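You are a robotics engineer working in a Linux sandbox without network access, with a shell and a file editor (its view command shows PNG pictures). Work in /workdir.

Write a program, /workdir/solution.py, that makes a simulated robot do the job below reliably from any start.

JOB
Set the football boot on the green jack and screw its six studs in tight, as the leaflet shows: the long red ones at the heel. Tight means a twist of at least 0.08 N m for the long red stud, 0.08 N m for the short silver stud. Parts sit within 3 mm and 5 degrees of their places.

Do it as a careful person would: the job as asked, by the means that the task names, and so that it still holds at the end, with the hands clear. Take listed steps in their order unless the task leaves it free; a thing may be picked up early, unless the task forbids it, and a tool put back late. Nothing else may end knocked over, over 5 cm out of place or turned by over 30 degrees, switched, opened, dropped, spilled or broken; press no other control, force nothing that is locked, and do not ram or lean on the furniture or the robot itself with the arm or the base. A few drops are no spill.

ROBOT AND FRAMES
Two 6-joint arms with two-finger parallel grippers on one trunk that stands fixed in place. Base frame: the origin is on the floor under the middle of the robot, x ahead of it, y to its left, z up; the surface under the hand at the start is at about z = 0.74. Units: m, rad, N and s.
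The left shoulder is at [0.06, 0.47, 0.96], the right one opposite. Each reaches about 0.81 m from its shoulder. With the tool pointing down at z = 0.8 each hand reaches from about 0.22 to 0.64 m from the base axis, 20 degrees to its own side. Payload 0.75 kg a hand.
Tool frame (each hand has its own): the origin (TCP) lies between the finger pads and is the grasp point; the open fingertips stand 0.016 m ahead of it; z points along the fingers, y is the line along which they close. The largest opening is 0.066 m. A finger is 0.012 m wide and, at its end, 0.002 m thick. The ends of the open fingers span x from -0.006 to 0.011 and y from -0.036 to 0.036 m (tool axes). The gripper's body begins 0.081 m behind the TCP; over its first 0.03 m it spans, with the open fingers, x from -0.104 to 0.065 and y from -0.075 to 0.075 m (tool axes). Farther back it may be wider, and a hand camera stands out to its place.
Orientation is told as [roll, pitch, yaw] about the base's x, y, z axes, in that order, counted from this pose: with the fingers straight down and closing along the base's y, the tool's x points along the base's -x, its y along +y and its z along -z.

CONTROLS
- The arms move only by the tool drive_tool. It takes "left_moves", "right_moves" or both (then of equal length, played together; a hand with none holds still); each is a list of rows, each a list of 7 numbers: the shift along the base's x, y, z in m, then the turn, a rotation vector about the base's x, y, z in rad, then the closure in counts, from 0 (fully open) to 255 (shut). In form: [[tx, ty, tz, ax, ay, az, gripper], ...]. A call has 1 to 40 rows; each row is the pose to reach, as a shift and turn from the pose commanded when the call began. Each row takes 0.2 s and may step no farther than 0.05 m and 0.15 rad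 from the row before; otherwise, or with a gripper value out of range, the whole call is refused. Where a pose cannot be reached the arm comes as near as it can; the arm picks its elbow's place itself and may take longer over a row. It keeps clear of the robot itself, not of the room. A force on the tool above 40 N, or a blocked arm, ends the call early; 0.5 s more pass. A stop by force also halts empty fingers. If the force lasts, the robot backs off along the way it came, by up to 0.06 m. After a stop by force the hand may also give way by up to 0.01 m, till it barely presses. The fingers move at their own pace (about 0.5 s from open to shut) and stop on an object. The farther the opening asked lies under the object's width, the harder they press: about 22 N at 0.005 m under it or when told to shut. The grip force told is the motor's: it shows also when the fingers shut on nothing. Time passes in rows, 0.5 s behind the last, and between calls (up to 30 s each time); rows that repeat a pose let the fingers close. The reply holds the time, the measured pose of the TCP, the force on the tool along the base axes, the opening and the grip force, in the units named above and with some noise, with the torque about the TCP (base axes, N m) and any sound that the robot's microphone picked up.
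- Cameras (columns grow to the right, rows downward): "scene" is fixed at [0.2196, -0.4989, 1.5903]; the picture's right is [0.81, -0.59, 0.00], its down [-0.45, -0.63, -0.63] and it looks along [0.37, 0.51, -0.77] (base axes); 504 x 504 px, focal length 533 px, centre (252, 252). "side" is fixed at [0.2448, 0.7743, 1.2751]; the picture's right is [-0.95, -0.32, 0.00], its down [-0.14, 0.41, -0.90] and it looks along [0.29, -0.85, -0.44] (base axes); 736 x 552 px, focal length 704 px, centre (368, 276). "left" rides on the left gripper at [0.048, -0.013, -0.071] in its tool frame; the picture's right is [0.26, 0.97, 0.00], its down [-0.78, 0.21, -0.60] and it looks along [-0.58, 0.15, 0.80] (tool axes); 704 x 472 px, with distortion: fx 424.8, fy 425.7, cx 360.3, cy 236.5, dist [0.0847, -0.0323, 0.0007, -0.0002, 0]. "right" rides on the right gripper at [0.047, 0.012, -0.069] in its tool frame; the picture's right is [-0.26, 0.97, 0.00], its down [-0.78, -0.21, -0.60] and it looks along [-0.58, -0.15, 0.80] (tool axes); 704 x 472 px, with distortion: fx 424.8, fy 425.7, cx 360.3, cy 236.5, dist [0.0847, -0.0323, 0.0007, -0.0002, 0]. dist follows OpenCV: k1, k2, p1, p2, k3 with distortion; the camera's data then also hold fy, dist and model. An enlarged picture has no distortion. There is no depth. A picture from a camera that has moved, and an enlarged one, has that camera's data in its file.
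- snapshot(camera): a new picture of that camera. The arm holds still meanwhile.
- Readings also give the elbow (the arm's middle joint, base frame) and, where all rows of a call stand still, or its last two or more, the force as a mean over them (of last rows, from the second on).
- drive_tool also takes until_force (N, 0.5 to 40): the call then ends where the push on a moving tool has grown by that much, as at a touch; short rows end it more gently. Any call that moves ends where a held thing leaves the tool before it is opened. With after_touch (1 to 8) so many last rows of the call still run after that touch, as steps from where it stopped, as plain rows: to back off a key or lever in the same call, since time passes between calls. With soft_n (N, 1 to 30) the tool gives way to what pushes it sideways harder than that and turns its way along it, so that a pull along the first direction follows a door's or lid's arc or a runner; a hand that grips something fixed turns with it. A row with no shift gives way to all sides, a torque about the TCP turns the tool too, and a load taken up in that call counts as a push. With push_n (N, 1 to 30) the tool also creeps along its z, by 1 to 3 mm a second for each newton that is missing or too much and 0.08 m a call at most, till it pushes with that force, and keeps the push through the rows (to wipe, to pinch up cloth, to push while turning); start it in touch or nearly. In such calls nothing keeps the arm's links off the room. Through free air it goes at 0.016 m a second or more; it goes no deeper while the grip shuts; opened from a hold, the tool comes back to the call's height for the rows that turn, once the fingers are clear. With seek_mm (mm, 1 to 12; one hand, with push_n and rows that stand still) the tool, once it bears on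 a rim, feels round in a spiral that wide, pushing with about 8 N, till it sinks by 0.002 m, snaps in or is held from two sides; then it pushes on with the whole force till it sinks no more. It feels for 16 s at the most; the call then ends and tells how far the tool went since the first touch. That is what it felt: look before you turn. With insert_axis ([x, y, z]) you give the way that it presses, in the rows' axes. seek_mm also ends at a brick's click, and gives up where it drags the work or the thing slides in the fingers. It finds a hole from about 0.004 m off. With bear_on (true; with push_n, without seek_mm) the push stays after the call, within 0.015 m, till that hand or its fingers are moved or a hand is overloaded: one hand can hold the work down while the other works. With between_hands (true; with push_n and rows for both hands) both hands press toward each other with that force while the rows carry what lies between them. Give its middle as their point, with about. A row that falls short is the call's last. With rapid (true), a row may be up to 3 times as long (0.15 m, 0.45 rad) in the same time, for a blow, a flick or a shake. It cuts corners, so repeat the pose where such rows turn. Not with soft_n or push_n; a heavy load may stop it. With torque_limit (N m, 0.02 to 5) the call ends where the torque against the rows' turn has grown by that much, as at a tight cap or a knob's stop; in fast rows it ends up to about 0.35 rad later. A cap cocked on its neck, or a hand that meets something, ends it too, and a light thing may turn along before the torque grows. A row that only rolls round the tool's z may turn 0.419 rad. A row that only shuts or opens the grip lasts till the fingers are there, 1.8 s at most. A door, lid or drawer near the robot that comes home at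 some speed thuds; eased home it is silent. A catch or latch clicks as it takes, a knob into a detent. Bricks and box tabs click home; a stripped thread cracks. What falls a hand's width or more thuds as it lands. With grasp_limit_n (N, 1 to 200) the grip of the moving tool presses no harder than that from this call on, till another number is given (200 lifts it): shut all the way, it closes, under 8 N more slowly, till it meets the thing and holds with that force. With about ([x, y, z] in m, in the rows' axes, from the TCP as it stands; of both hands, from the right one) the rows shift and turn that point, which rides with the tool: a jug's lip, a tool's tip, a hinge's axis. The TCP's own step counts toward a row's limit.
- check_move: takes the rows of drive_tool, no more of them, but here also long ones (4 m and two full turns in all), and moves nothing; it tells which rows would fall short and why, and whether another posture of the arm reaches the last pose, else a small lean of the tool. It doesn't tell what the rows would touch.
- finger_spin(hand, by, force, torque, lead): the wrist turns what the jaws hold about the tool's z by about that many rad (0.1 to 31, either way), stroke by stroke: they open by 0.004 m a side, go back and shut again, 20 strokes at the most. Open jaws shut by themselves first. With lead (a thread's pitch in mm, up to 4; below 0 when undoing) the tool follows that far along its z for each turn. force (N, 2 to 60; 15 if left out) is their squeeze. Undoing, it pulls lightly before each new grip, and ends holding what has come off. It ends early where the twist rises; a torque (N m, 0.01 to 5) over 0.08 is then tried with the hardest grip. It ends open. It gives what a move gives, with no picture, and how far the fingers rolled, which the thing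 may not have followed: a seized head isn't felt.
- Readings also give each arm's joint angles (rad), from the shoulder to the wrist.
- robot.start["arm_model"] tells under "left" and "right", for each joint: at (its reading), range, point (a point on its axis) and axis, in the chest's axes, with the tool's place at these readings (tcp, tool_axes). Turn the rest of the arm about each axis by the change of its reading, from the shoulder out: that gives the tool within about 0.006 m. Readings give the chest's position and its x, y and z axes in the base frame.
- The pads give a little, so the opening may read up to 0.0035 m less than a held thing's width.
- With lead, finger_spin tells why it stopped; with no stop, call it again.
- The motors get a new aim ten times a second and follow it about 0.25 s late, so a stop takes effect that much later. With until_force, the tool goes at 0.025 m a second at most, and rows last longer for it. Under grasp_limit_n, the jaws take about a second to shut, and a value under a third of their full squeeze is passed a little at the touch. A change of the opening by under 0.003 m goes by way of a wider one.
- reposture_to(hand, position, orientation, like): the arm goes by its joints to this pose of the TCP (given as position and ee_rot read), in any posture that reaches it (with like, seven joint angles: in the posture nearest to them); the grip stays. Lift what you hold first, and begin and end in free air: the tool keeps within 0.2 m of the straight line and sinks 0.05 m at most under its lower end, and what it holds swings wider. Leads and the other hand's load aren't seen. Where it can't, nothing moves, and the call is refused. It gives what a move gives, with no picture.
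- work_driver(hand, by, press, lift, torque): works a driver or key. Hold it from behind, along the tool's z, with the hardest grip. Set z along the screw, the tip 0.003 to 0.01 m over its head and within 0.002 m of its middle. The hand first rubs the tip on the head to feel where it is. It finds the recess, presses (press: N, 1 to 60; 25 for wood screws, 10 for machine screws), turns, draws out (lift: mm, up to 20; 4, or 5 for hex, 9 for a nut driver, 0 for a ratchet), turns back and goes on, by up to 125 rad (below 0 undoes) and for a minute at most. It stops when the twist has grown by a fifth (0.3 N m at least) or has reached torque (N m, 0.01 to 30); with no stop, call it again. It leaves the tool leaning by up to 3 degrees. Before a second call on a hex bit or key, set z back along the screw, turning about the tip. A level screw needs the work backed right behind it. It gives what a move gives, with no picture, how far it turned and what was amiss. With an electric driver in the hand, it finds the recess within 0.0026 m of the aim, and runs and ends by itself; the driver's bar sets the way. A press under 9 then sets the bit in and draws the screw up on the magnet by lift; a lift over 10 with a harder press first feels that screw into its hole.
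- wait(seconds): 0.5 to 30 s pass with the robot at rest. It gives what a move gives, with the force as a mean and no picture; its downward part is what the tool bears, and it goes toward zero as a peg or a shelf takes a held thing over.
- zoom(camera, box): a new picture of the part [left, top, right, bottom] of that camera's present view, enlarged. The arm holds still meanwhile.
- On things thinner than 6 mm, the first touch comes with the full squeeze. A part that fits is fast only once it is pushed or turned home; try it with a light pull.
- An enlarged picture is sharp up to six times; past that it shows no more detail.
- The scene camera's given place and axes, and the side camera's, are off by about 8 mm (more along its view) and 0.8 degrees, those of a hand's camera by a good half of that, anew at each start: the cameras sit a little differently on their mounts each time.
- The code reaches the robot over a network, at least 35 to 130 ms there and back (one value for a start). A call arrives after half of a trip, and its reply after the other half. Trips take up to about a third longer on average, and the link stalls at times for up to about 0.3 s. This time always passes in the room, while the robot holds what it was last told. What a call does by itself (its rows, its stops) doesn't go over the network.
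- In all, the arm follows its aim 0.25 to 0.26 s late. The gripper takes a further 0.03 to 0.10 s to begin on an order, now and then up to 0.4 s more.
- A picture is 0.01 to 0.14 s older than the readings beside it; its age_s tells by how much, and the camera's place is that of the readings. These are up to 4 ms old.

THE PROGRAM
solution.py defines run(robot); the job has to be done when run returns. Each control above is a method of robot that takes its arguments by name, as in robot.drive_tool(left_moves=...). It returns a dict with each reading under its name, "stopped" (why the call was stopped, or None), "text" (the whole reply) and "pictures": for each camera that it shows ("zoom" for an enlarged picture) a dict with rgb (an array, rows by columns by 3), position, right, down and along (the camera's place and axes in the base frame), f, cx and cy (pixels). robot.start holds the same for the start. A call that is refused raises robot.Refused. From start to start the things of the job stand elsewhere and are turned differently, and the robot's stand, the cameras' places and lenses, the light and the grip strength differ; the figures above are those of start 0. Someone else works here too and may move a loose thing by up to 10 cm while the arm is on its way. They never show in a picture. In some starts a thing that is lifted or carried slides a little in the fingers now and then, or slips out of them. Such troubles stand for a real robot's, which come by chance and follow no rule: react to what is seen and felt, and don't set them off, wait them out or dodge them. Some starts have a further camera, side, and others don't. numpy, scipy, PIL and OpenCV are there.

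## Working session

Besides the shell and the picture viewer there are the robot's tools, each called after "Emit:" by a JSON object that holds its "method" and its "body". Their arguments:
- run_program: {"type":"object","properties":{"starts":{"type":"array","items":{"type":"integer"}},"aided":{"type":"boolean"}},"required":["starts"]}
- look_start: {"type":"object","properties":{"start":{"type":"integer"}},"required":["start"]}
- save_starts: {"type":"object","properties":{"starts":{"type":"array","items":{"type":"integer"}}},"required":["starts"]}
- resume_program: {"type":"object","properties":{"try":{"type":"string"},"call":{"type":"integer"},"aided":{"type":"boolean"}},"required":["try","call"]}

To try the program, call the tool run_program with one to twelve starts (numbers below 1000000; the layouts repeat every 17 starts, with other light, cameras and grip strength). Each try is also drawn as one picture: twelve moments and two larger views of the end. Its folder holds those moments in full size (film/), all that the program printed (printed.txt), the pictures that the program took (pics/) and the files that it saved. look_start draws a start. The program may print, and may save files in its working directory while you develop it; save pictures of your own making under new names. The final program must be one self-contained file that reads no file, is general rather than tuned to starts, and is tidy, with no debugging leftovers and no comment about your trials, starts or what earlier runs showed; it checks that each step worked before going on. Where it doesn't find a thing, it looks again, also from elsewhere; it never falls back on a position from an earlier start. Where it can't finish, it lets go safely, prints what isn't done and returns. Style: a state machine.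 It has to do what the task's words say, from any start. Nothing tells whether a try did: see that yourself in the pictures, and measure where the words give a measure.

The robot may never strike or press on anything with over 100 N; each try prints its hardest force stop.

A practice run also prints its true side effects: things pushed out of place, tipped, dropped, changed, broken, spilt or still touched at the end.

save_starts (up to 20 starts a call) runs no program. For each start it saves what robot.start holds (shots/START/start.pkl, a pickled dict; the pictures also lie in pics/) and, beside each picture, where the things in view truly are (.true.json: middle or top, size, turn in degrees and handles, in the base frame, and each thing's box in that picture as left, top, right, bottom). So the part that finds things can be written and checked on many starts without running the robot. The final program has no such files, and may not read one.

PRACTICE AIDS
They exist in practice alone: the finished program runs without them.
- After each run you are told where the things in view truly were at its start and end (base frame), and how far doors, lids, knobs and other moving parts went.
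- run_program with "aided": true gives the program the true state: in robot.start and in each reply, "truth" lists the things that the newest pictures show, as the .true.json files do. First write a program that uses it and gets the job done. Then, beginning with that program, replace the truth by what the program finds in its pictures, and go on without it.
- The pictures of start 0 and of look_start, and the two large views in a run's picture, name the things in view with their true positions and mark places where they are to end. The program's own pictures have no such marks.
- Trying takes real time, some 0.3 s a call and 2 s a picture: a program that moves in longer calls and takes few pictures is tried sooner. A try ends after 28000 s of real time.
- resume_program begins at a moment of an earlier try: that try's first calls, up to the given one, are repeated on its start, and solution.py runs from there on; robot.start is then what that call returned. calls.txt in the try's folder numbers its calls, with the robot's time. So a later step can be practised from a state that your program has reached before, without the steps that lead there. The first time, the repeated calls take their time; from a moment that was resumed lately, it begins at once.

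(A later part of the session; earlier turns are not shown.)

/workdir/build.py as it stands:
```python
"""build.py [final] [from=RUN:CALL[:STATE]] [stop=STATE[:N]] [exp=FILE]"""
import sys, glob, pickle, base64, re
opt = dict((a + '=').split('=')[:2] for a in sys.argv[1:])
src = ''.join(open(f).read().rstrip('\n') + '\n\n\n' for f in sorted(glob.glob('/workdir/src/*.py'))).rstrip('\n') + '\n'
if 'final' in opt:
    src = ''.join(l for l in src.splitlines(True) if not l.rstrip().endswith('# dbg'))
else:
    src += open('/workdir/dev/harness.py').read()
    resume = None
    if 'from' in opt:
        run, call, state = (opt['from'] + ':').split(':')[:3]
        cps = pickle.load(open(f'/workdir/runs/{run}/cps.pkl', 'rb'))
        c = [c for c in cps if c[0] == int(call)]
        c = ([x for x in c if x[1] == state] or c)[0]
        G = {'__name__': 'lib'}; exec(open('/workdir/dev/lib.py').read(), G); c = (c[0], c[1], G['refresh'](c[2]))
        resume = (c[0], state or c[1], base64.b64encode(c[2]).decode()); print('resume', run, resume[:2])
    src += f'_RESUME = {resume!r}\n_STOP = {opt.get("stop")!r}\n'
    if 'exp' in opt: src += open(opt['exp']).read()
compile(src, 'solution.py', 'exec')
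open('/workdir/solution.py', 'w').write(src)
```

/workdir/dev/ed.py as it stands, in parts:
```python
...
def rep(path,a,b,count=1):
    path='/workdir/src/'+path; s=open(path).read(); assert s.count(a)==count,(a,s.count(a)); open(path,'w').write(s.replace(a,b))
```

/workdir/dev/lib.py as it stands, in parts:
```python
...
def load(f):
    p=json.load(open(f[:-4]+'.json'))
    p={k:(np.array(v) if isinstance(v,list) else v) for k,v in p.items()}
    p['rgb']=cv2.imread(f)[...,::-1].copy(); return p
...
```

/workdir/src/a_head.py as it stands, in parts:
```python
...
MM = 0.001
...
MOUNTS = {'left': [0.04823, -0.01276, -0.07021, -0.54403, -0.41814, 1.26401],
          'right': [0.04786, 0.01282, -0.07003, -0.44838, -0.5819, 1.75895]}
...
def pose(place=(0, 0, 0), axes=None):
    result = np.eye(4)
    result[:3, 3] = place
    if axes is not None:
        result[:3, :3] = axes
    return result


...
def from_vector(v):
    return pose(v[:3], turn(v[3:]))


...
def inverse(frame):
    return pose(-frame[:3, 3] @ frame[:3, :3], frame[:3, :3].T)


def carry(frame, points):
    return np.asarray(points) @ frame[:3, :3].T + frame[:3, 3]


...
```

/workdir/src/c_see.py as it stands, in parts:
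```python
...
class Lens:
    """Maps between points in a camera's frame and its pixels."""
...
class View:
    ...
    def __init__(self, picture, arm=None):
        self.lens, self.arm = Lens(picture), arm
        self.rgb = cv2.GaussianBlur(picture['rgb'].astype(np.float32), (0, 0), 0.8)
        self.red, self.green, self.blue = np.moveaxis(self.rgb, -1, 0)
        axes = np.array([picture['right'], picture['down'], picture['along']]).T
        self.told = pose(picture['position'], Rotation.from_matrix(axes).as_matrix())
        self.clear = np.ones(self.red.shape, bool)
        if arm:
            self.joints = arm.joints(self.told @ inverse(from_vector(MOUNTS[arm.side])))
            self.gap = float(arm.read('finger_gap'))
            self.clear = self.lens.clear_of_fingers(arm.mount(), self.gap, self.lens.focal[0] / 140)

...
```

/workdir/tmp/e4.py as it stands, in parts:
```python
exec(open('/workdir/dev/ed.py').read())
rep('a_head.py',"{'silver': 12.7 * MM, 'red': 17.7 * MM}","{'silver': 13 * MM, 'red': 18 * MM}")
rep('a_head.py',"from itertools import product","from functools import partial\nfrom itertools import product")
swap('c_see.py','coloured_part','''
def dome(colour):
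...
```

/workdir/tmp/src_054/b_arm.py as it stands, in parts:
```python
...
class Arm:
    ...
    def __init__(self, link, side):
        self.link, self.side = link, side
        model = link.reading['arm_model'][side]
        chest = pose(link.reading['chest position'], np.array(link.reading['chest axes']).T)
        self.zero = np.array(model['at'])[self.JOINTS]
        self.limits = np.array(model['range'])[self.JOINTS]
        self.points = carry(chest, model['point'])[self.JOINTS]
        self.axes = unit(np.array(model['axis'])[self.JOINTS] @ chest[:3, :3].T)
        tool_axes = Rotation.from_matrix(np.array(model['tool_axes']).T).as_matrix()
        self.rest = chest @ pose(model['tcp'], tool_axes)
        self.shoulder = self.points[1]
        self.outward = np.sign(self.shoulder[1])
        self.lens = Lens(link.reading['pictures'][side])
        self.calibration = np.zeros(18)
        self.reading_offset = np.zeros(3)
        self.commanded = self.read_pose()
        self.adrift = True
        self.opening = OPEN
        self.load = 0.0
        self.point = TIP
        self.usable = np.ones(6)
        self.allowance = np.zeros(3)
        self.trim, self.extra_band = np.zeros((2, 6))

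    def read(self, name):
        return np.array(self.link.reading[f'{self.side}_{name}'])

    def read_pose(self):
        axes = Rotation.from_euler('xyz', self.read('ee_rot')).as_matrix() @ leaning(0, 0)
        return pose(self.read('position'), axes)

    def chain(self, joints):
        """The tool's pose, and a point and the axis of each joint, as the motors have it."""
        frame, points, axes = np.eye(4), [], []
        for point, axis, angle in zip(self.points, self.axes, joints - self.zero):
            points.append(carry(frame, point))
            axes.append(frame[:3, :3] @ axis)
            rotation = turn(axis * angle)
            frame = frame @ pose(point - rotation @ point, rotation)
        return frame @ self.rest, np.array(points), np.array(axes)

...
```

```bash
cd /workdir && cat dev/harness.py | head -80; cat > tmp/mnt2.py <<'E'
import glob,pickle,numpy as np,sys
from scipy.spatial.transform import Rotation as R
M={'left': [0.04823, -0.01276, -0.07021, -0.54403, -0.41814, 1.26401],'right': [0.04786, 0.01282, -0.07003, -0.44838, -0.5819, 1.75895]}
log=pickle.load(open(f'runs/{sys.argv[1]}/log.pkl','rb'))
print(type(log),len(log)); e=log[3]; print(type(e), [type(x) for x in e] if not isinstance(e,dict) else e.keys())
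for e in log[:6]: print(str(e)[:600]); print()
E
python tmp/mnt2.py 057_start1700
```

```text
# ================= development harness
import pickle, io, base64, zlib, traceback, time as _time
np.set_printoptions(precision=2, suppress=True, linewidth=220)
class _Rec:
    def __init__(s, robot, count=0):
        s.r = robot; s.count = count; s.Refused = robot.Refused; s.start = robot.start
        s.log = [('start', {}, s.strip(robot.start))]; s.truth = {}; s.t = 0; s.take(robot.start)
    def take(s, r):
        if r.get('truth'): s.truth = r['truth']
        if 'time' in r: s.t = r['time']
    def strip(s, r):
        r = dict(r); r['pictures'] = {c: {k: v for k, v in p.items() if k != 'rgb'} for c, p in r.get('pictures', {}).items()}; return r
    def __getattr__(s, n):
        def f(**k):
            s.count += 1
            try: r = getattr(s.r, n)(**k)
            except s.Refused as e:
                s.log.append((n, k, {'refused': str(e), 'pictures': {}})); raise
            s.log.append((n, k, dict(s.strip(r), count=s.count))); s.take(r)
            if r.get('stopped'): note('STOPPED', r['stopped'])
            for key in r:
                if 'sound' in key or 'hear' in key: note('SOUND', key, r[key])
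            return r
        return f
_R = None; _notes = []; _cps = []
def note(*a):
    _notes.append(('%d %.0fs ' % (_R.count, _R.t) if _R else '') + ' '.join(('%.4g' % x if isinstance(x, float) else str(x)) for x in a))
def truth(name): return [t for t in _R.truth if name in t['name']]
def peek(cam, place=None, size=0.08):
    if cam not in _CAMS: return
    if place is None: return _R.snapshot(camera=cam)
    p = _CAMS[cam]; d = np.array(place) - p['position']; z = d @ p['along']
    u, v, h = p['cx'] + p['f'] * (d @ p['right']) / z, p['cy'] + p['f'] * (d @ p['down']) / z, p['f'] * size / z
    try: return _R.zoom(camera=cam, box=[int(max(u - h, 0)), int(max(v - h, 0)), int(min(u + h, 2 * p['cx'])), int(min(v + h, 2 * p['cy']))])
    except _R.Refused: pass
def draw(name, view, marks, frame):
    im = cv2.resize(view.rgb.astype(np.uint8)[..., ::-1], None, fx=2, fy=2)
    for a, b in zip(marks.pixels, view.lens.pixels(carry(frame, marks.points))):
        cv2.circle(im, tuple((2 * a).astype(int).tolist()), 2, (0, 0, 255), -1); cv2.circle(im, tuple((2 * b).astype(int).tolist()), 1, (0, 255, 255), -1)
    cv2.imwrite('dbg_%04d_%s.jpg' % (_R.count, name), im)
class _P(pickle.Pickler):
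    def persistent_id(s, o):
        if isinstance(o, _Rec): return 'robot'
        if isinstance(o, type) and globals().get(o.__name__) is o and o.__module__ == Job.__module__: return 'class ' + o.__name__
        if isinstance(o, View): return 'none'
        if isinstance(o, np.ndarray) and o.dtype == np.uint8 and o.size > 100000: return 'none'
class _U(pickle.Unpickler):
    def persistent_load(s, i): return _R if i == 'robot' else None if i == 'none' else globals()[i[6:]]
class _Stop(BaseException): pass
def checkpoint(job, state):
    b = io.BytesIO(); _P(b).dump((job, _CAMS)); _cps.append((_R.count, state.__name__, zlib.compress(b.getvalue())))
    note('=====', state.__name__)
    if _STOP and len(_cps) > 1 and sum(c[1] == _STOP.split(':')[0] for c in _cps[1:]) >= int((_STOP + ':1').split(':')[1]): raise _Stop()
_plain_run = run
def run(robot):
    global _R, _CAMS
    _R = _Rec(robot, _RESUME[0] if _RESUME else 0)
    try:
        if _RESUME:
            job, _CAMS = _U(io.BytesIO(zlib.decompress(base64.b64decode(_RESUME[2])))).load()
            if 'left_position' in robot.start: job.link.reading = robot.start
            if 'patch' in globals(): patch(job)
            if 'experiment' in globals(): checkpoint(job, job.run); experiment(job)
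            else: job.run(getattr(job, _RESUME[1]))
        else:
            _CAMS = {c: p for c, p in _R.log[0][2]['pictures'].items() if c in ('scene', 'side')}
            _plain_run(_R)
    except _Stop: pass
    except Exception:
        note(traceback.format_exc()); print(traceback.format_exc()[-150:])
    finally:
        open('notes.txt', 'w').write('\n'.join(_notes) + '\n')
        pickle.dump(_R.log, open('log.pkl', 'wb')); pickle.dump(_cps, open('cps.pkl', 'wb'))
def st(a, tag): note(tag, 'tip', carry(a.tool(), TIP) * 1000, 'F', a.read('ft_force'), 'M', a.read('moment'), 'gap', float(a.read('finger_gap')), float(a.read('grasp_force')), 'cmd-q', (a.joints(a.commanded) - a.joints()) * 1000)
def tb(): note([(t['name'][-5:], *t['centre'], t['yaw'], t['tilt']) for t in _R.truth if 'boot' in t['name'] or 'board' in t['name']])
def zoom(r,point,size):
    c=carry(inverse(r.tool()@r.mount()),point); v=r.lens.pixels(c); size=size*425/c[2]
    try: return _R.zoom(camera=r.side,box=[max(0,int(v[0]-size*1.2)),max(0,int(v[1]-size)),min(704,int(v[0]+size*1.2)),min(472,int(v[1]+size))])
<class 'list'> 131
<class 'tuple'> [<class 'str'>, <class 'dict'>, <class 'dict'>]
('start', {}, {'stopped': None, 'text': 'time: 0.0\nleft_position: [0.2787, 0.0749, 1.0512]\nleft_ee_rot: [0.016, 0.009, -0.005]\nleft_ft_force: [-0.3, 0.2, 0.6]\nleft_moment: [-0.02, 0.02, 0.0]\nleft_finger_gap: 0.0659\nleft_grasp_force: 0.1\nleft_joint angles: [1.065, 0.342, 0.0, 1.134, 0.002, 1.684, 1.059]\nleft_elbow: [0.136, 0.3329, 1.2231]\nright_position: [0.3569, -0.216, 1.0475]\nright_ee_rot: [-0.009, 0.01, 0.003]\nright_ft_force: [-0.4, 1.2, 0.9]\nright_moment: [0.0, 0.02, 0.01]\nright_finger_gap: 0.0659\nright_grasp_force: 0.1\nright_joint angles: [0.707, 0.115, 0.0, 1.47, 0.002, 1.

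('reposture_to', {'hand': 'left', 'position': [0.32, 0.26, 1.04], 'orientation': [0.0, 0.0, 0.0]}, {'stopped': None, 'text': 'time: 1.5\nleft_position: [0.3206, 0.258, 1.0328]\nleft_ee_rot: [0.016, 0.019, -0.002]\nleft_ft_force: [5.5, -4.8, 3.0]\nleft_moment: [0.15, 0.11, 0.02]\nleft_finger_gap: 0.0659\nleft_grasp_force: 0.0\nleft_joint angles: [0.682, -0.056, 0.0, 1.73, 0.0, 1.496, 0.681]\nleft_elbow: [0.0931, 0.4429, 1.263]\nright_position: [0.3569, -0.2159, 1.0476]\nright_ee_rot: [-0.009, 0.01, 0.003]\nright_ft_force: [-1.2, -1.7, -1.8]\nright_moment: [0.13, -0.11, 0.01]\nright_finger_gap: 

('reposture_to', {'hand': 'right', 'position': [0.32, -0.26, 1.04], 'orientation': [0.0, 0.0, 0.0]}, {'stopped': None, 'text': 'time: 2.6\nleft_position: [0.3208, 0.2591, 1.0327]\nleft_ee_rot: [0.016, 0.019, -0.003]\nleft_ft_force: [6.7, -4.9, 2.2]\nleft_moment: [0.12, 0.06, 0.01]\nleft_finger_gap: 0.0659\nleft_grasp_force: 0.1\nleft_joint angles: [0.681, -0.058, 0.0, 1.731, 0.0, 1.494, 0.675]\nleft_elbow: [0.0931, 0.4429, 1.263]\nright_position: [0.3203, -0.2582, 1.0323]\nright_ee_rot: [-0.016, 0.021, 0.0]\nright_ft_force: [6.4, 3.9, 1.7]\nright_moment: [-0.08, 0.17, -0.01]\nright_finger_gap:

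('drive_tool', {'left_moves': [[0.0023876867561854476, -0.010487124763470523, 0.0002002598162607061, 0.003483694694155959, 0.002632842127341651, -0.0006990390086726224, 0.0], [0.001875488226867561, -0.02500524903811388, 0.003968270256061279, -0.004850746470815653, -0.006912956476290833, 0.0008581402624961838, 0.0], [0.0013405407386354873, -0.03231388976680444, 0.00581663855061243, -0.009252416963490901, -0.011472813331604414, 0.001636932973833801, 0.0], [0.0013405407386355428, -0.03231388976680444, 0.00581663855061243, -0.0092524169634909, -0.011472813331604412, 0.0016369329738338005, 0.0], [0

('snapshot', {'camera': 'left'}, {'stopped': None, 'text': 'taken', 'taken': '', 'truth': [{'name': 'football boot', 'centre': [0.568, 0.277, 0.816], 'size': [0.079, 0.245, 0.108], 'yaw': -147.0, 'tilt': 0, 'foot_top_z': [0.762, 0.87]}, {'name': 'long red stud', 'centre': [0.53, -0.338, 0.767], 'size': [0.016, 0.018, 0.022], 'yaw': -119.0, 'tilt': 0, 'foot_top_z': [0.755, 0.778]}, {'name': 'long red stud', 'centre': [0.622, -0.274, 0.767], 'size': [0.016, 0.018, 0.022], 'yaw': -119.0, 'tilt': 0, 'foot_top_z': [0.755, 0.778]}, {'name': 'short silver stud', 'centre': [0.579, -0.25, 0.764], 'size

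('drive_tool', {'left_moves': [[-0.0014856222248380568, 0.0023378559303838253, 0.001881981666634891, -0.0031108786853089976, -0.005003463861806187, -0.04374325005546927, 0.0], [-0.0017432318657497614, 0.0029361540511491646, 0.0030710827782605143, -0.005754813786647849, -0.008282396825454603, -0.15105947565470132, 0.0], [-0.0017837787150590811, 0.0028711752166332705, 0.003035324688299923, -0.005572754057328895, -0.00936607184711929, -0.22974244706725364, 0.0], [-0.0018243255643683454, 0.002806196382117404, 0.0029995665983395536, -0.005384378548622666, -0.010443331347557589, -0.30842549291058685
```

```bash
cd /workdir && cat > tmp/mnt2.py <<'E'
import glob,pickle,numpy as np,sys
from scipy.spatial.transform import Rotation as R
np.set_printoptions(precision=1,suppress=True,linewidth=200)
M={'left': [0.04823, -0.01276, -0.07021, -0.54403, -0.41814, 1.26401],'right': [0.04786, 0.01282, -0.07003, -0.44838, -0.5819, 1.75895]}
for run in sorted(glob.glob('runs/05[237]*'))+sorted(glob.glob('runs/04[467]*')):
    try: log=pickle.load(open(f'{run}/log.pkl','rb'))
    except Exception: continue
    out={'left':[],'right':[]}; last=None
    for n,k,r in log:
        if 'left_position' in r: last=r
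        for c,p in r['pictures'].items():
            side=k.get('camera',c)
            if side in M and last:
                A=R.from_matrix(np.array([p['right'],p['down'],p['along']]).T).as_matrix()@R.from_rotvec(M[side][3:]).as_matrix().T
                out[side].append(1000*(A.T@(np.array(p['position'])-last[side+'_position'])-M[side][:3]))
    s=''
    big=False
    for side,v in out.items():
        v=np.array(v)
        if len(v)<2: continue
        d=np.linalg.norm(v-v[0],axis=1); n=np.linalg.norm(v,axis=1)
        big|= n.max()>2.6
        s+=' %s first %s  from first: med %.1f max %.1f; from nominal: med %.1f max %.1f |'%(side,v[0],np.median(d),d.max(),np.median(n),n.max())
    if big or run.endswith('start53'): print(run[5:],s)
E
python tmp/mnt2.py
```

```text
057_start1700  left first [-0.6  0.5 -0.3]  from first: med 0.9 max 1.5; from nominal: med 0.8 max 1.0 | right first [-5.4 -2.2  7.4]  from first: med 0.5 max 1.4; from nominal: med 9.1 max 9.9 |
046_start53  left first [0.  1.1 0.1]  from first: med 1.1 max 2.2; from nominal: med 1.1 max 1.5 | right first [ 0.8 -0.2  1. ]  from first: med 1.1 max 1.9; from nominal: med 2.2 max 2.8 |
```

```bash
cd /workdir && cat > tmp/e.py <<'E'
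exec(open('/workdir/dev/ed.py').read())
rep('b_arm.py',"""        self.lens = Lens(link.reading['pictures'][side])
""","""        self.lens = Lens(link.reading['pictures'][side])
        self.told_mount = self.mount_in(link.reading['pictures'][side])
""")
rep('b_arm.py',"""    def chain(self, joints):
""",'''    def mount_in(self, picture):
        """The camera's mount that the robot reckons with; one near the usual place counts as that."""
        mount, place = from_vector(MOUNTS[self.side]), carry(inverse(self.read_pose()), picture['position'])
        return mount if np.linalg.norm(place - mount[:3, 3]) < 1.8 * MM else pose(place, mount[:3, :3])

    def chain(self, joints):
''')
rep('c_see.py',"inverse(from_vector(MOUNTS[arm.side]))","inverse(arm.told_mount)")
E
python tmp/e.py && python build.py stop=inspect_boot:2 && grep -n "told_mount\|refresh" dev/*.py | head
```

```text
dev/lib.py:67:def refresh(blob):
```

Emit:
{"method": "run_program", "body": {"starts": [1700,8516,0,53,1737,1792], "aided": true}}

```text
start 1700: the program ran to its end; ended at 592 s after 268 calls; force stops 0; side effects: none; picture: runs/059_start1700/film.png
truly, at the start (base frame, m): football boot middle [0.568, 0.277, 0.816], turned -147.0 degrees; long red stud middle [0.53, -0.338, 0.767], turned -119.0 degrees; long red stud middle [0.622, -0.274, 0.767], turned -119.0 degrees; short silver stud middle [0.579, -0.25, 0.764], turned -119.0 degrees; short silver stud middle [0.554, -0.294, 0.764], turned -119.0 degrees; short silver stud middle [0.598, -0.318, 0.764], turned -119.0 degrees; short silver stud middle [0.574, -0.362, 0.764], turned -119.0 degrees; stud block middle [0.576, -0.306, 0.75], turned -119.0 degrees
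truly, at the end (base frame, m): football boot middle [0.559, -0.02, 0.844], turned 180.0 degrees; long red stud middle [0.53, -0.338, 0.767], turned -119.0 degrees; long red stud middle [0.622, -0.274, 0.767], turned -119.0 degrees; short silver stud middle [0.579, -0.25, 0.764], turned -119.0 degrees; short silver stud middle [0.554, -0.294, 0.764], turned -119.0 degrees; short silver stud middle [0.598, -0.318, 0.764], turned -119.0 degrees; short silver stud middle [0.585, -0.047, 0.902], turned 128.0 degrees; stud block middle [0.576, -0.306, 0.75], turned -119.0 degrees; carrying board middle [0.568, 0.277, 0.787], turned -147.0 degrees
inspect_boot: the boot has rolled on the jack

start 8516: the program ran to its end; ended at 959 s after 428 calls; force stops 0; side effects: none; picture: runs/059_start8516/film.png
truly, at the start (base frame, m): football boot middle [0.499, 0.256, 0.816], turned 146.0 degrees; long red stud middle [0.576, -0.362, 0.767], turned -64.0 degrees; long red stud middle [0.577, -0.251, 0.767], turned -64.0 degrees; short silver stud middle [0.532, -0.272, 0.764], turned -64.0 degrees; short silver stud middle [0.554, -0.317, 0.764], turned -64.0 degrees; short silver stud middle [0.599, -0.296, 0.764], turned -64.0 degrees; short silver stud middle [0.621, -0.341, 0.764], turned -64.0 degrees; carrying board middle [0.499, 0.256, 0.787], turned 146.0 degrees; stud block middle [0.577, -0.306, 0.75], turned -64.0 degrees
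truly, at the end (base frame, m): football boot middle [0.56, -0.02, 0.844], turned 180.0 degrees; long red stud middle [0.575, -0.362, 0.767], turned -65.0 degrees; long red stud middle [0.577, -0.251, 0.767], turned -65.0 degrees; short silver stud middle [0.536, -0.047, 0.902], turned -168.0 degrees; short silver stud middle [0.553, -0.317, 0.764], turned -65.0 degrees; short silver stud middle [0.599, -0.296, 0.764], turned -65.0 degrees; short silver stud middle [0.586, -0.047, 0.902], turned -171.0 degrees; carrying board middle [0.499, 0.256, 0.787], turned 146.0 degrees; stud block middle [0.576, -0.307, 0.75], turned -65.0 degrees

start 0: the program ran to its end; ended at 1000 s after 437 calls; force stops 0; side effects: none; picture: runs/059_start0/film.png
truly, at the start (base frame, m): football boot middle [0.568, 0.277, 0.816], turned -147.0 degrees; long red stud middle [0.53, -0.338, 0.767], turned -119.0 degrees; long red stud middle [0.622, -0.274, 0.767], turned -119.0 degrees; short silver stud middle [0.579, -0.25, 0.764], turned -119.0 degrees; short silver stud middle [0.554, -0.294, 0.764], turned -119.0 degrees; short silver stud middle [0.598, -0.318, 0.764], turned -119.0 degrees; short silver stud middle [0.574, -0.362, 0.764], turned -119.0 degrees; stud block middle [0.576, -0.306, 0.75], turned -119.0 degrees; carrying board middle [0.568, 0.277, 0.787], turned -147.0 degrees
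truly, at the end (base frame, m): football boot middle [0.559, -0.02, 0.844], turned 180.0 degrees; long red stud middle [0.53, -0.337, 0.767], turned -119.0 degrees; long red stud middle [0.622, -0.274, 0.767], turned -119.0 degrees; short silver stud middle [0.554, -0.294, 0.764], turned -119.0 degrees; short silver stud middle [0.536, -0.047, 0.902], turned 132.0 degrees; short silver stud middle [0.586, -0.048, 0.902], turned 128.0 degrees; stud block middle [0.576, -0.306, 0.75], turned -119.0 degrees; carrying board middle [0.569, 0.277, 0.787], turned -147.0 degrees

start 53: the program ran to its end; ended at 1001 s after 434 calls; force stops 0; side effects: none; picture: runs/059_start53/film.png
truly, at the start (base frame, m): football boot middle [0.444, 0.176, 0.816], turned 165.0 degrees; long red stud middle [0.5, -0.333, 0.767], turned -65.0 degrees; long red stud middle [0.503, -0.221, 0.767], turned -65.0 degrees; short silver stud middle [0.458, -0.242, 0.764], turned -65.0 degrees; short silver stud middle [0.479, -0.288, 0.764], turned -65.0 degrees; short silver stud middle [0.524, -0.267, 0.764], turned -65.0 degrees; short silver stud middle [0.545, -0.312, 0.764], turned -65.0 degrees; stud block middle [0.501, -0.277, 0.75], turned -65.0 degrees; carrying board middle [0.445, 0.176, 0.787], turned 165.0 degrees
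truly, at the end (base frame, m): football boot middle [0.56, -0.02, 0.844], turned 179.0 degrees; long red stud middle [0.5, -0.333, 0.767], turned -65.0 degrees; long red stud middle [0.503, -0.221, 0.767], turned -65.0 degrees; short silver stud middle [0.537, -0.047, 0.902], turned -169.0 degrees; short silver stud middle [0.479, -0.288, 0.764], turned -65.0 degrees; short silver stud middle [0.524, -0.267, 0.764], turned -65.0 degrees; short silver stud middle [0.587, -0.048, 0.901], turned -172.0 degrees; stud block middle [0.501, -0.277, 0.75], turned -65.0 degrees; carrying board middle [0.445, 0.176, 0.787], turned 165.0 degrees

start 1737: the program ran to its end; ended at 971 s after 440 calls; force stops 0; side effects: none; picture: runs/059_start1737/film.png
truly, at the start (base frame, m): football boot middle [0.534, 0.265, 0.816], turned -147.0 degrees; long red stud middle [0.44, -0.292, 0.767], turned -111.0 degrees; long red stud middle [0.522, -0.216, 0.767], turned -111.0 degrees; short silver stud middle [0.475, -0.198, 0.764], turned -111.0 degrees; short silver stud middle [0.458, -0.245, 0.764], turned -111.0 degrees; short silver stud middle [0.504, -0.263, 0.764], turned -111.0 degrees; short silver stud middle [0.487, -0.31, 0.764], turned -111.0 degrees; stud block middle [0.481, -0.254, 0.75], turned -111.0 degrees; carrying board middle [0.534, 0.265, 0.787], turned -147.0 degrees
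truly, at the end (base frame, m): football boot middle [0.56, -0.02, 0.844], turned 180.0 degrees; long red stud middle [0.438, -0.291, 0.767], turned -112.0 degrees; long red stud middle [0.521, -0.217, 0.767], turned -112.0 degrees; short silver stud middle [0.475, -0.198, 0.764], turned -112.0 degrees; short silver stud middle [0.456, -0.245, 0.764], turned -112.0 degrees; short silver stud middle [0.536, -0.047, 0.902], turned 132.0 degrees; short silver stud middle [0.586, -0.048, 0.902], turned 114.0 degrees; stud block middle [0.48, -0.254, 0.75], turned -112.0 degrees; carrying board middle [0.534, 0.265, 0.787], turned -147.0 degrees

start 1792: the program ran to its end; ended at 969 s after 434 calls; force stops 0; side effects: none; picture: runs/059_start1792/film.png
truly, at the start (base frame, m): football boot middle [0.612, 0.259, 0.816], turned -167.0 degrees; long red stud middle [0.511, -0.374, 0.767], turned -78.0 degrees; long red stud middle [0.54, -0.266, 0.767], turned -78.0 degrees; short silver stud middle [0.491, -0.276, 0.764], turned -78.0 degrees; short silver stud middle [0.501, -0.325, 0.764], turned -78.0 degrees; short silver stud middle [0.55, -0.315, 0.764], turned -78.0 degrees; short silver stud middle [0.56, -0.364, 0.764], turned -78.0 degrees; stud block middle [0.526, -0.32, 0.75], turned -78.0 degrees
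truly, at the end (base frame, m): football boot middle [0.56, -0.02, 0.844], turned 180.0 degrees; long red stud middle [0.51, -0.374, 0.767], turned -78.0 degrees; long red stud middle [0.539, -0.266, 0.767], turned -78.0 degrees; short silver stud middle [0.536, -0.047, 0.902], turned -169.0 degrees; short silver stud middle [0.5, -0.325, 0.764], turned -78.0 degrees; short silver stud middle [0.549, -0.315, 0.764], turned -78.0 degrees; short silver stud middle [0.586, -0.047, 0.902], turned -172.0 degrees; stud block middle [0.524, -0.32, 0.75], turned -78.0 degrees; carrying board middle [0.613, 0.259, 0.787], turned -167.0 degrees
```

```bash
cd /workdir; for r in runs/059_*; do echo $r; grep -E "fingers|SETBACK|sight block|detail block|stud turned|block does|block not| roll " $r/notes.txt | cut -c1-130; done
```

```text
runs/059_start0
8 11s fingers left [48, 48, 48, 48, 21] [ 2.58 -0.61 -1.34 -1.99  4.3  -1.87]
14 20s fingers right [48, 48, 48, 33, 48] [-6.2  -0.84  9.51 -1.8  -2.27  0.56]
78 141s sight block right 12 surprise 0.6 misfit 0.25 [ 1.14 -0.82  1.22  0.23 -0.08  2.31]
80 145s sight block right 12 surprise 1.1 misfit 0.18 [ 0.71  0.86 -0.49  0.33 -0.49  0.99]
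83 151s detail block right score 0.46 surprise 0.8 [-0.08  0.57]
83 151s stud turned 0.01173
87 162s detail block right score 0.45 surprise 0.6 [ 0.25 -0.16]
87 162s stud turned -0.004626
261 580s roll -0.5 score 0.38 [ 8  9 12 13 16 25 36 37 29 21 18 18 17 11 11]
264 588s sight block right 10 surprise 0.4 misfit 0.18 [ 0.23 -0.3  -0.44 -0.12 -0.11 -0.14]
267 596s detail block right score 0.46 surprise 1.7 [-0.73  0.73]
267 596s stud turned 0.08573
270 603s detail block right score 0.44 surprise 0.2 [-0.08  0.  ]
270 603s stud turned 0.002287
runs/059_start1700
8 11s fingers left [48, 48, 48, 48, 48] [ 1.05  0.7  -4.55 -6.3  -7.07  0.16]
14 20s fingers right [48, 35, 48, 48, 48] [-3.2  -2.06 11.27 -0.27 -0.33 -4.01]
80 146s sight block right 12 surprise 0.6 misfit 0.20 [ 0.42 -0.89  1.19  0.13 -0.22 -2.2 ]
82 148s sight block right 12 surprise 0.8 misfit 0.07 [ 0.15 -0.48  0.    0.03 -0.13  1.73]
85 156s detail block right score 0.44 surprise 0.9 [-0.73  0.65]
85 156s stud turned 0.08188
87 160s detail block right score 0.42 surprise 0.4 [-0.16 -0.08]
87 160s stud turned 0.003961
258 567s roll -2.0 score 0.34 [ 9 12 13 19 29 33 28 20 17 16 15 13  9 10  9]
258 567s SETBACK the boot has rolled on the jack
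runs/059_start1737
8 11s fingers left [48, 23, 48, 19, 48] [-3.79 -0.04  9.53 -4.03  4.56  4.88]
14 20s fingers right [31, 48, 48, 48, 48] [  6.03   2.44 -11.74   1.46   2.08  -3.09]
76 132s sight block right 12 surprise 0.5 misfit 0.28 [ 0.27  0.49  0.98 -0.04 -0.04  0.73]
78 136s sight block right 12 surprise 1.3 misfit 0.31 [ 0.56  0.15  0.57 -0.38 -0.06  0.51]
81 142s detail block right score 0.43 surprise 0.9 [-0.49 -0.49]
81 142s stud turned 0.009179
83 146s detail block right score 0.41 surprise 0.4 [-0.08 -0.16]
83 146s stud turned -9.12e-05
254 540s roll -0.5 score 0.35 [ 8 10 12 12 16 25 33 33 27 20 18 18 16 12  8]
257 549s sight block right 10 surprise 0.4 misfit 0.13 [  0.35  -1.13  -0.1   -0.15  -0.15 -15.8 ]
260 556s detail block right score 0.47 surprise 1.0 [-0.49  0.33]
260 556s stud turned 0.0354
264 566s detail block right score 0.41 surprise 0.4 [-0.16  0.  ]
264 566s stud turned 0.001908
runs/059_start1792
8 12s fingers left [48, 48, 48, 48, 48] [-0.92  2.22  2.31  1.03  4.2   0.92]
14 20s fingers right [48, 48, 48, 29, 48] [ 2.82  2.46 -0.82  6.32  4.56 -4.52]
75 133s sight block right 12 surprise 0.3 misfit 0.17 [-0.79 -0.01  0.44  0.06 -0.    0.43]
77 136s sight block right 12 surprise 0.6 misfit 0.21 [-0.17  0.01  0.21  0.25 -0.18 -1.82]
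80 143s detail block right score 0.41 surprise 1.1 [-0.65 -0.24]
80 143s stud turned -0.007392
82 146s detail block right score 0.43 surprise 0.3 [-0.08 -0.08]
82 146s stud turned -0.0009067
255 552s roll 0.0 score 0.36 [ 7  7  9 12 13 21 33 36 29 21 18 17 17 14 10]
258 561s sight block right 10 surprise 0.5 misfit 0.17 [-0.03  0.44  0.41  0.05  0.17 -8.88]
261 568s detail block right score 0.45 surprise 0.5 [ 0.33 -0.08]
261 568s stud turned 0.03474
264 574s detail block right score 0.44 surprise 0.3 [ 0.08 -0.08]
264 574s stud turned 0.007028
runs/059_start53
8 12s fingers left [48, 48, 48, 48, 48] [ 4.04  1.14 -8.36 -1.12  1.02 -0.9 ]
14 21s fingers right [48, 48, 26, 33, 48] [ 9.16 -0.59 -3.06  0.1  -0.6   2.61]
82 156s sight block right 12 surprise 0.5 misfit 0.20 [ 0.71 -1.42  1.1  -0.   -0.2   0.61]
84 160s sight block right 12 surprise 1.6 misfit 0.16 [ 1.07 -0.04  0.28  0.07 -0.13 -1.7 ]
87 166s detail block right score 0.41 surprise 1.2 [ 0.33 -1.3 ]
87 166s stud turned -0.07158
90 174s detail block right score 0.44 surprise 0.8 [-0.33  0.  ]
90 174s stud turned 0.0006685
258 578s roll 0.0 score 0.38 [ 9  8 11 13 15 23 33 37 30 22 17 17 17 13 11]
261 586s sight block right 10 surprise 0.4 misfit 0.14 [ 0.35 -0.07  0.48  0.06 -0.12  3.18]
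264 593s detail block right score 0.44 surprise 1.2 [ 0.   -0.89]
264 593s stud turned 0.06292
267 601s detail block right score 0.44 surprise 1.0 [ 0.16 -0.41]
267 601s stud turned 0.02203
runs/059_start8516
8 11s fingers left [48, 48, 48, 48, 48] [-4.59 -5.49 -1.64  1.16 -1.1   2.03]
14 20s fingers right [48, 48, 48, 31, 48] [ 6.71  3.17 -0.66 -4.76 -0.45 -1.15]
78 143s sight block right 12 surprise 0.4 misfit 0.14 [-0.42 -0.62  0.87  0.01 -0.13  1.34]
80 147s sight block right 12 surprise 1.4 misfit 0.23 [-1.01  0.31 -0.41 -0.32 -0.57 -0.84]
83 153s detail block right score 0.44 surprise 0.3 [-0.08 -0.16]
83 153s stud turned 0.0004786
85 157s detail block right score 0.44 surprise 0.4 [ 0.16 -0.08]
85 157s stud turned -0.001363
255 556s roll 0.0 score 0.36 [ 8  8 11 12 14 22 32 35 29 21 17 17 16 13  9]
258 564s sight block right 10 surprise 0.3 misfit 0.20 [ 0.12 -0.45 -0.26 -0.11  0.06 -7.4 ]
261 571s detail block right score 0.44 surprise 0.8 [0.   0.57]
261 571s stud turned -0.05773
263 575s detail block right score 0.43 surprise 0.5 [ 0.16 -0.16]
263 575s stud turned 0.01512
```

```bash
cd /workdir && python build.py final && awk 'length>120{print FILENAME": "FNR}' solution.py; grep -n "dbg\|note(\|checkpoint\|overlay" solution.py; python -m pyflakes solution.py 2>&1 | head; rm -rf tmp/src_060; cp -r src tmp/src_060; python -c "
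import random
random.seed(60)
print([random.randrange(100,58000)*17+l for l in (0,1,3,4,5,15,2,6,8,10,12,14)])"
```

```text
python3.13: No module named pyflakes
[344624, 317459, 645612, 173421, 297624, 257565, 901784, 540385, 522231, 372174, 47578, 884541]
```

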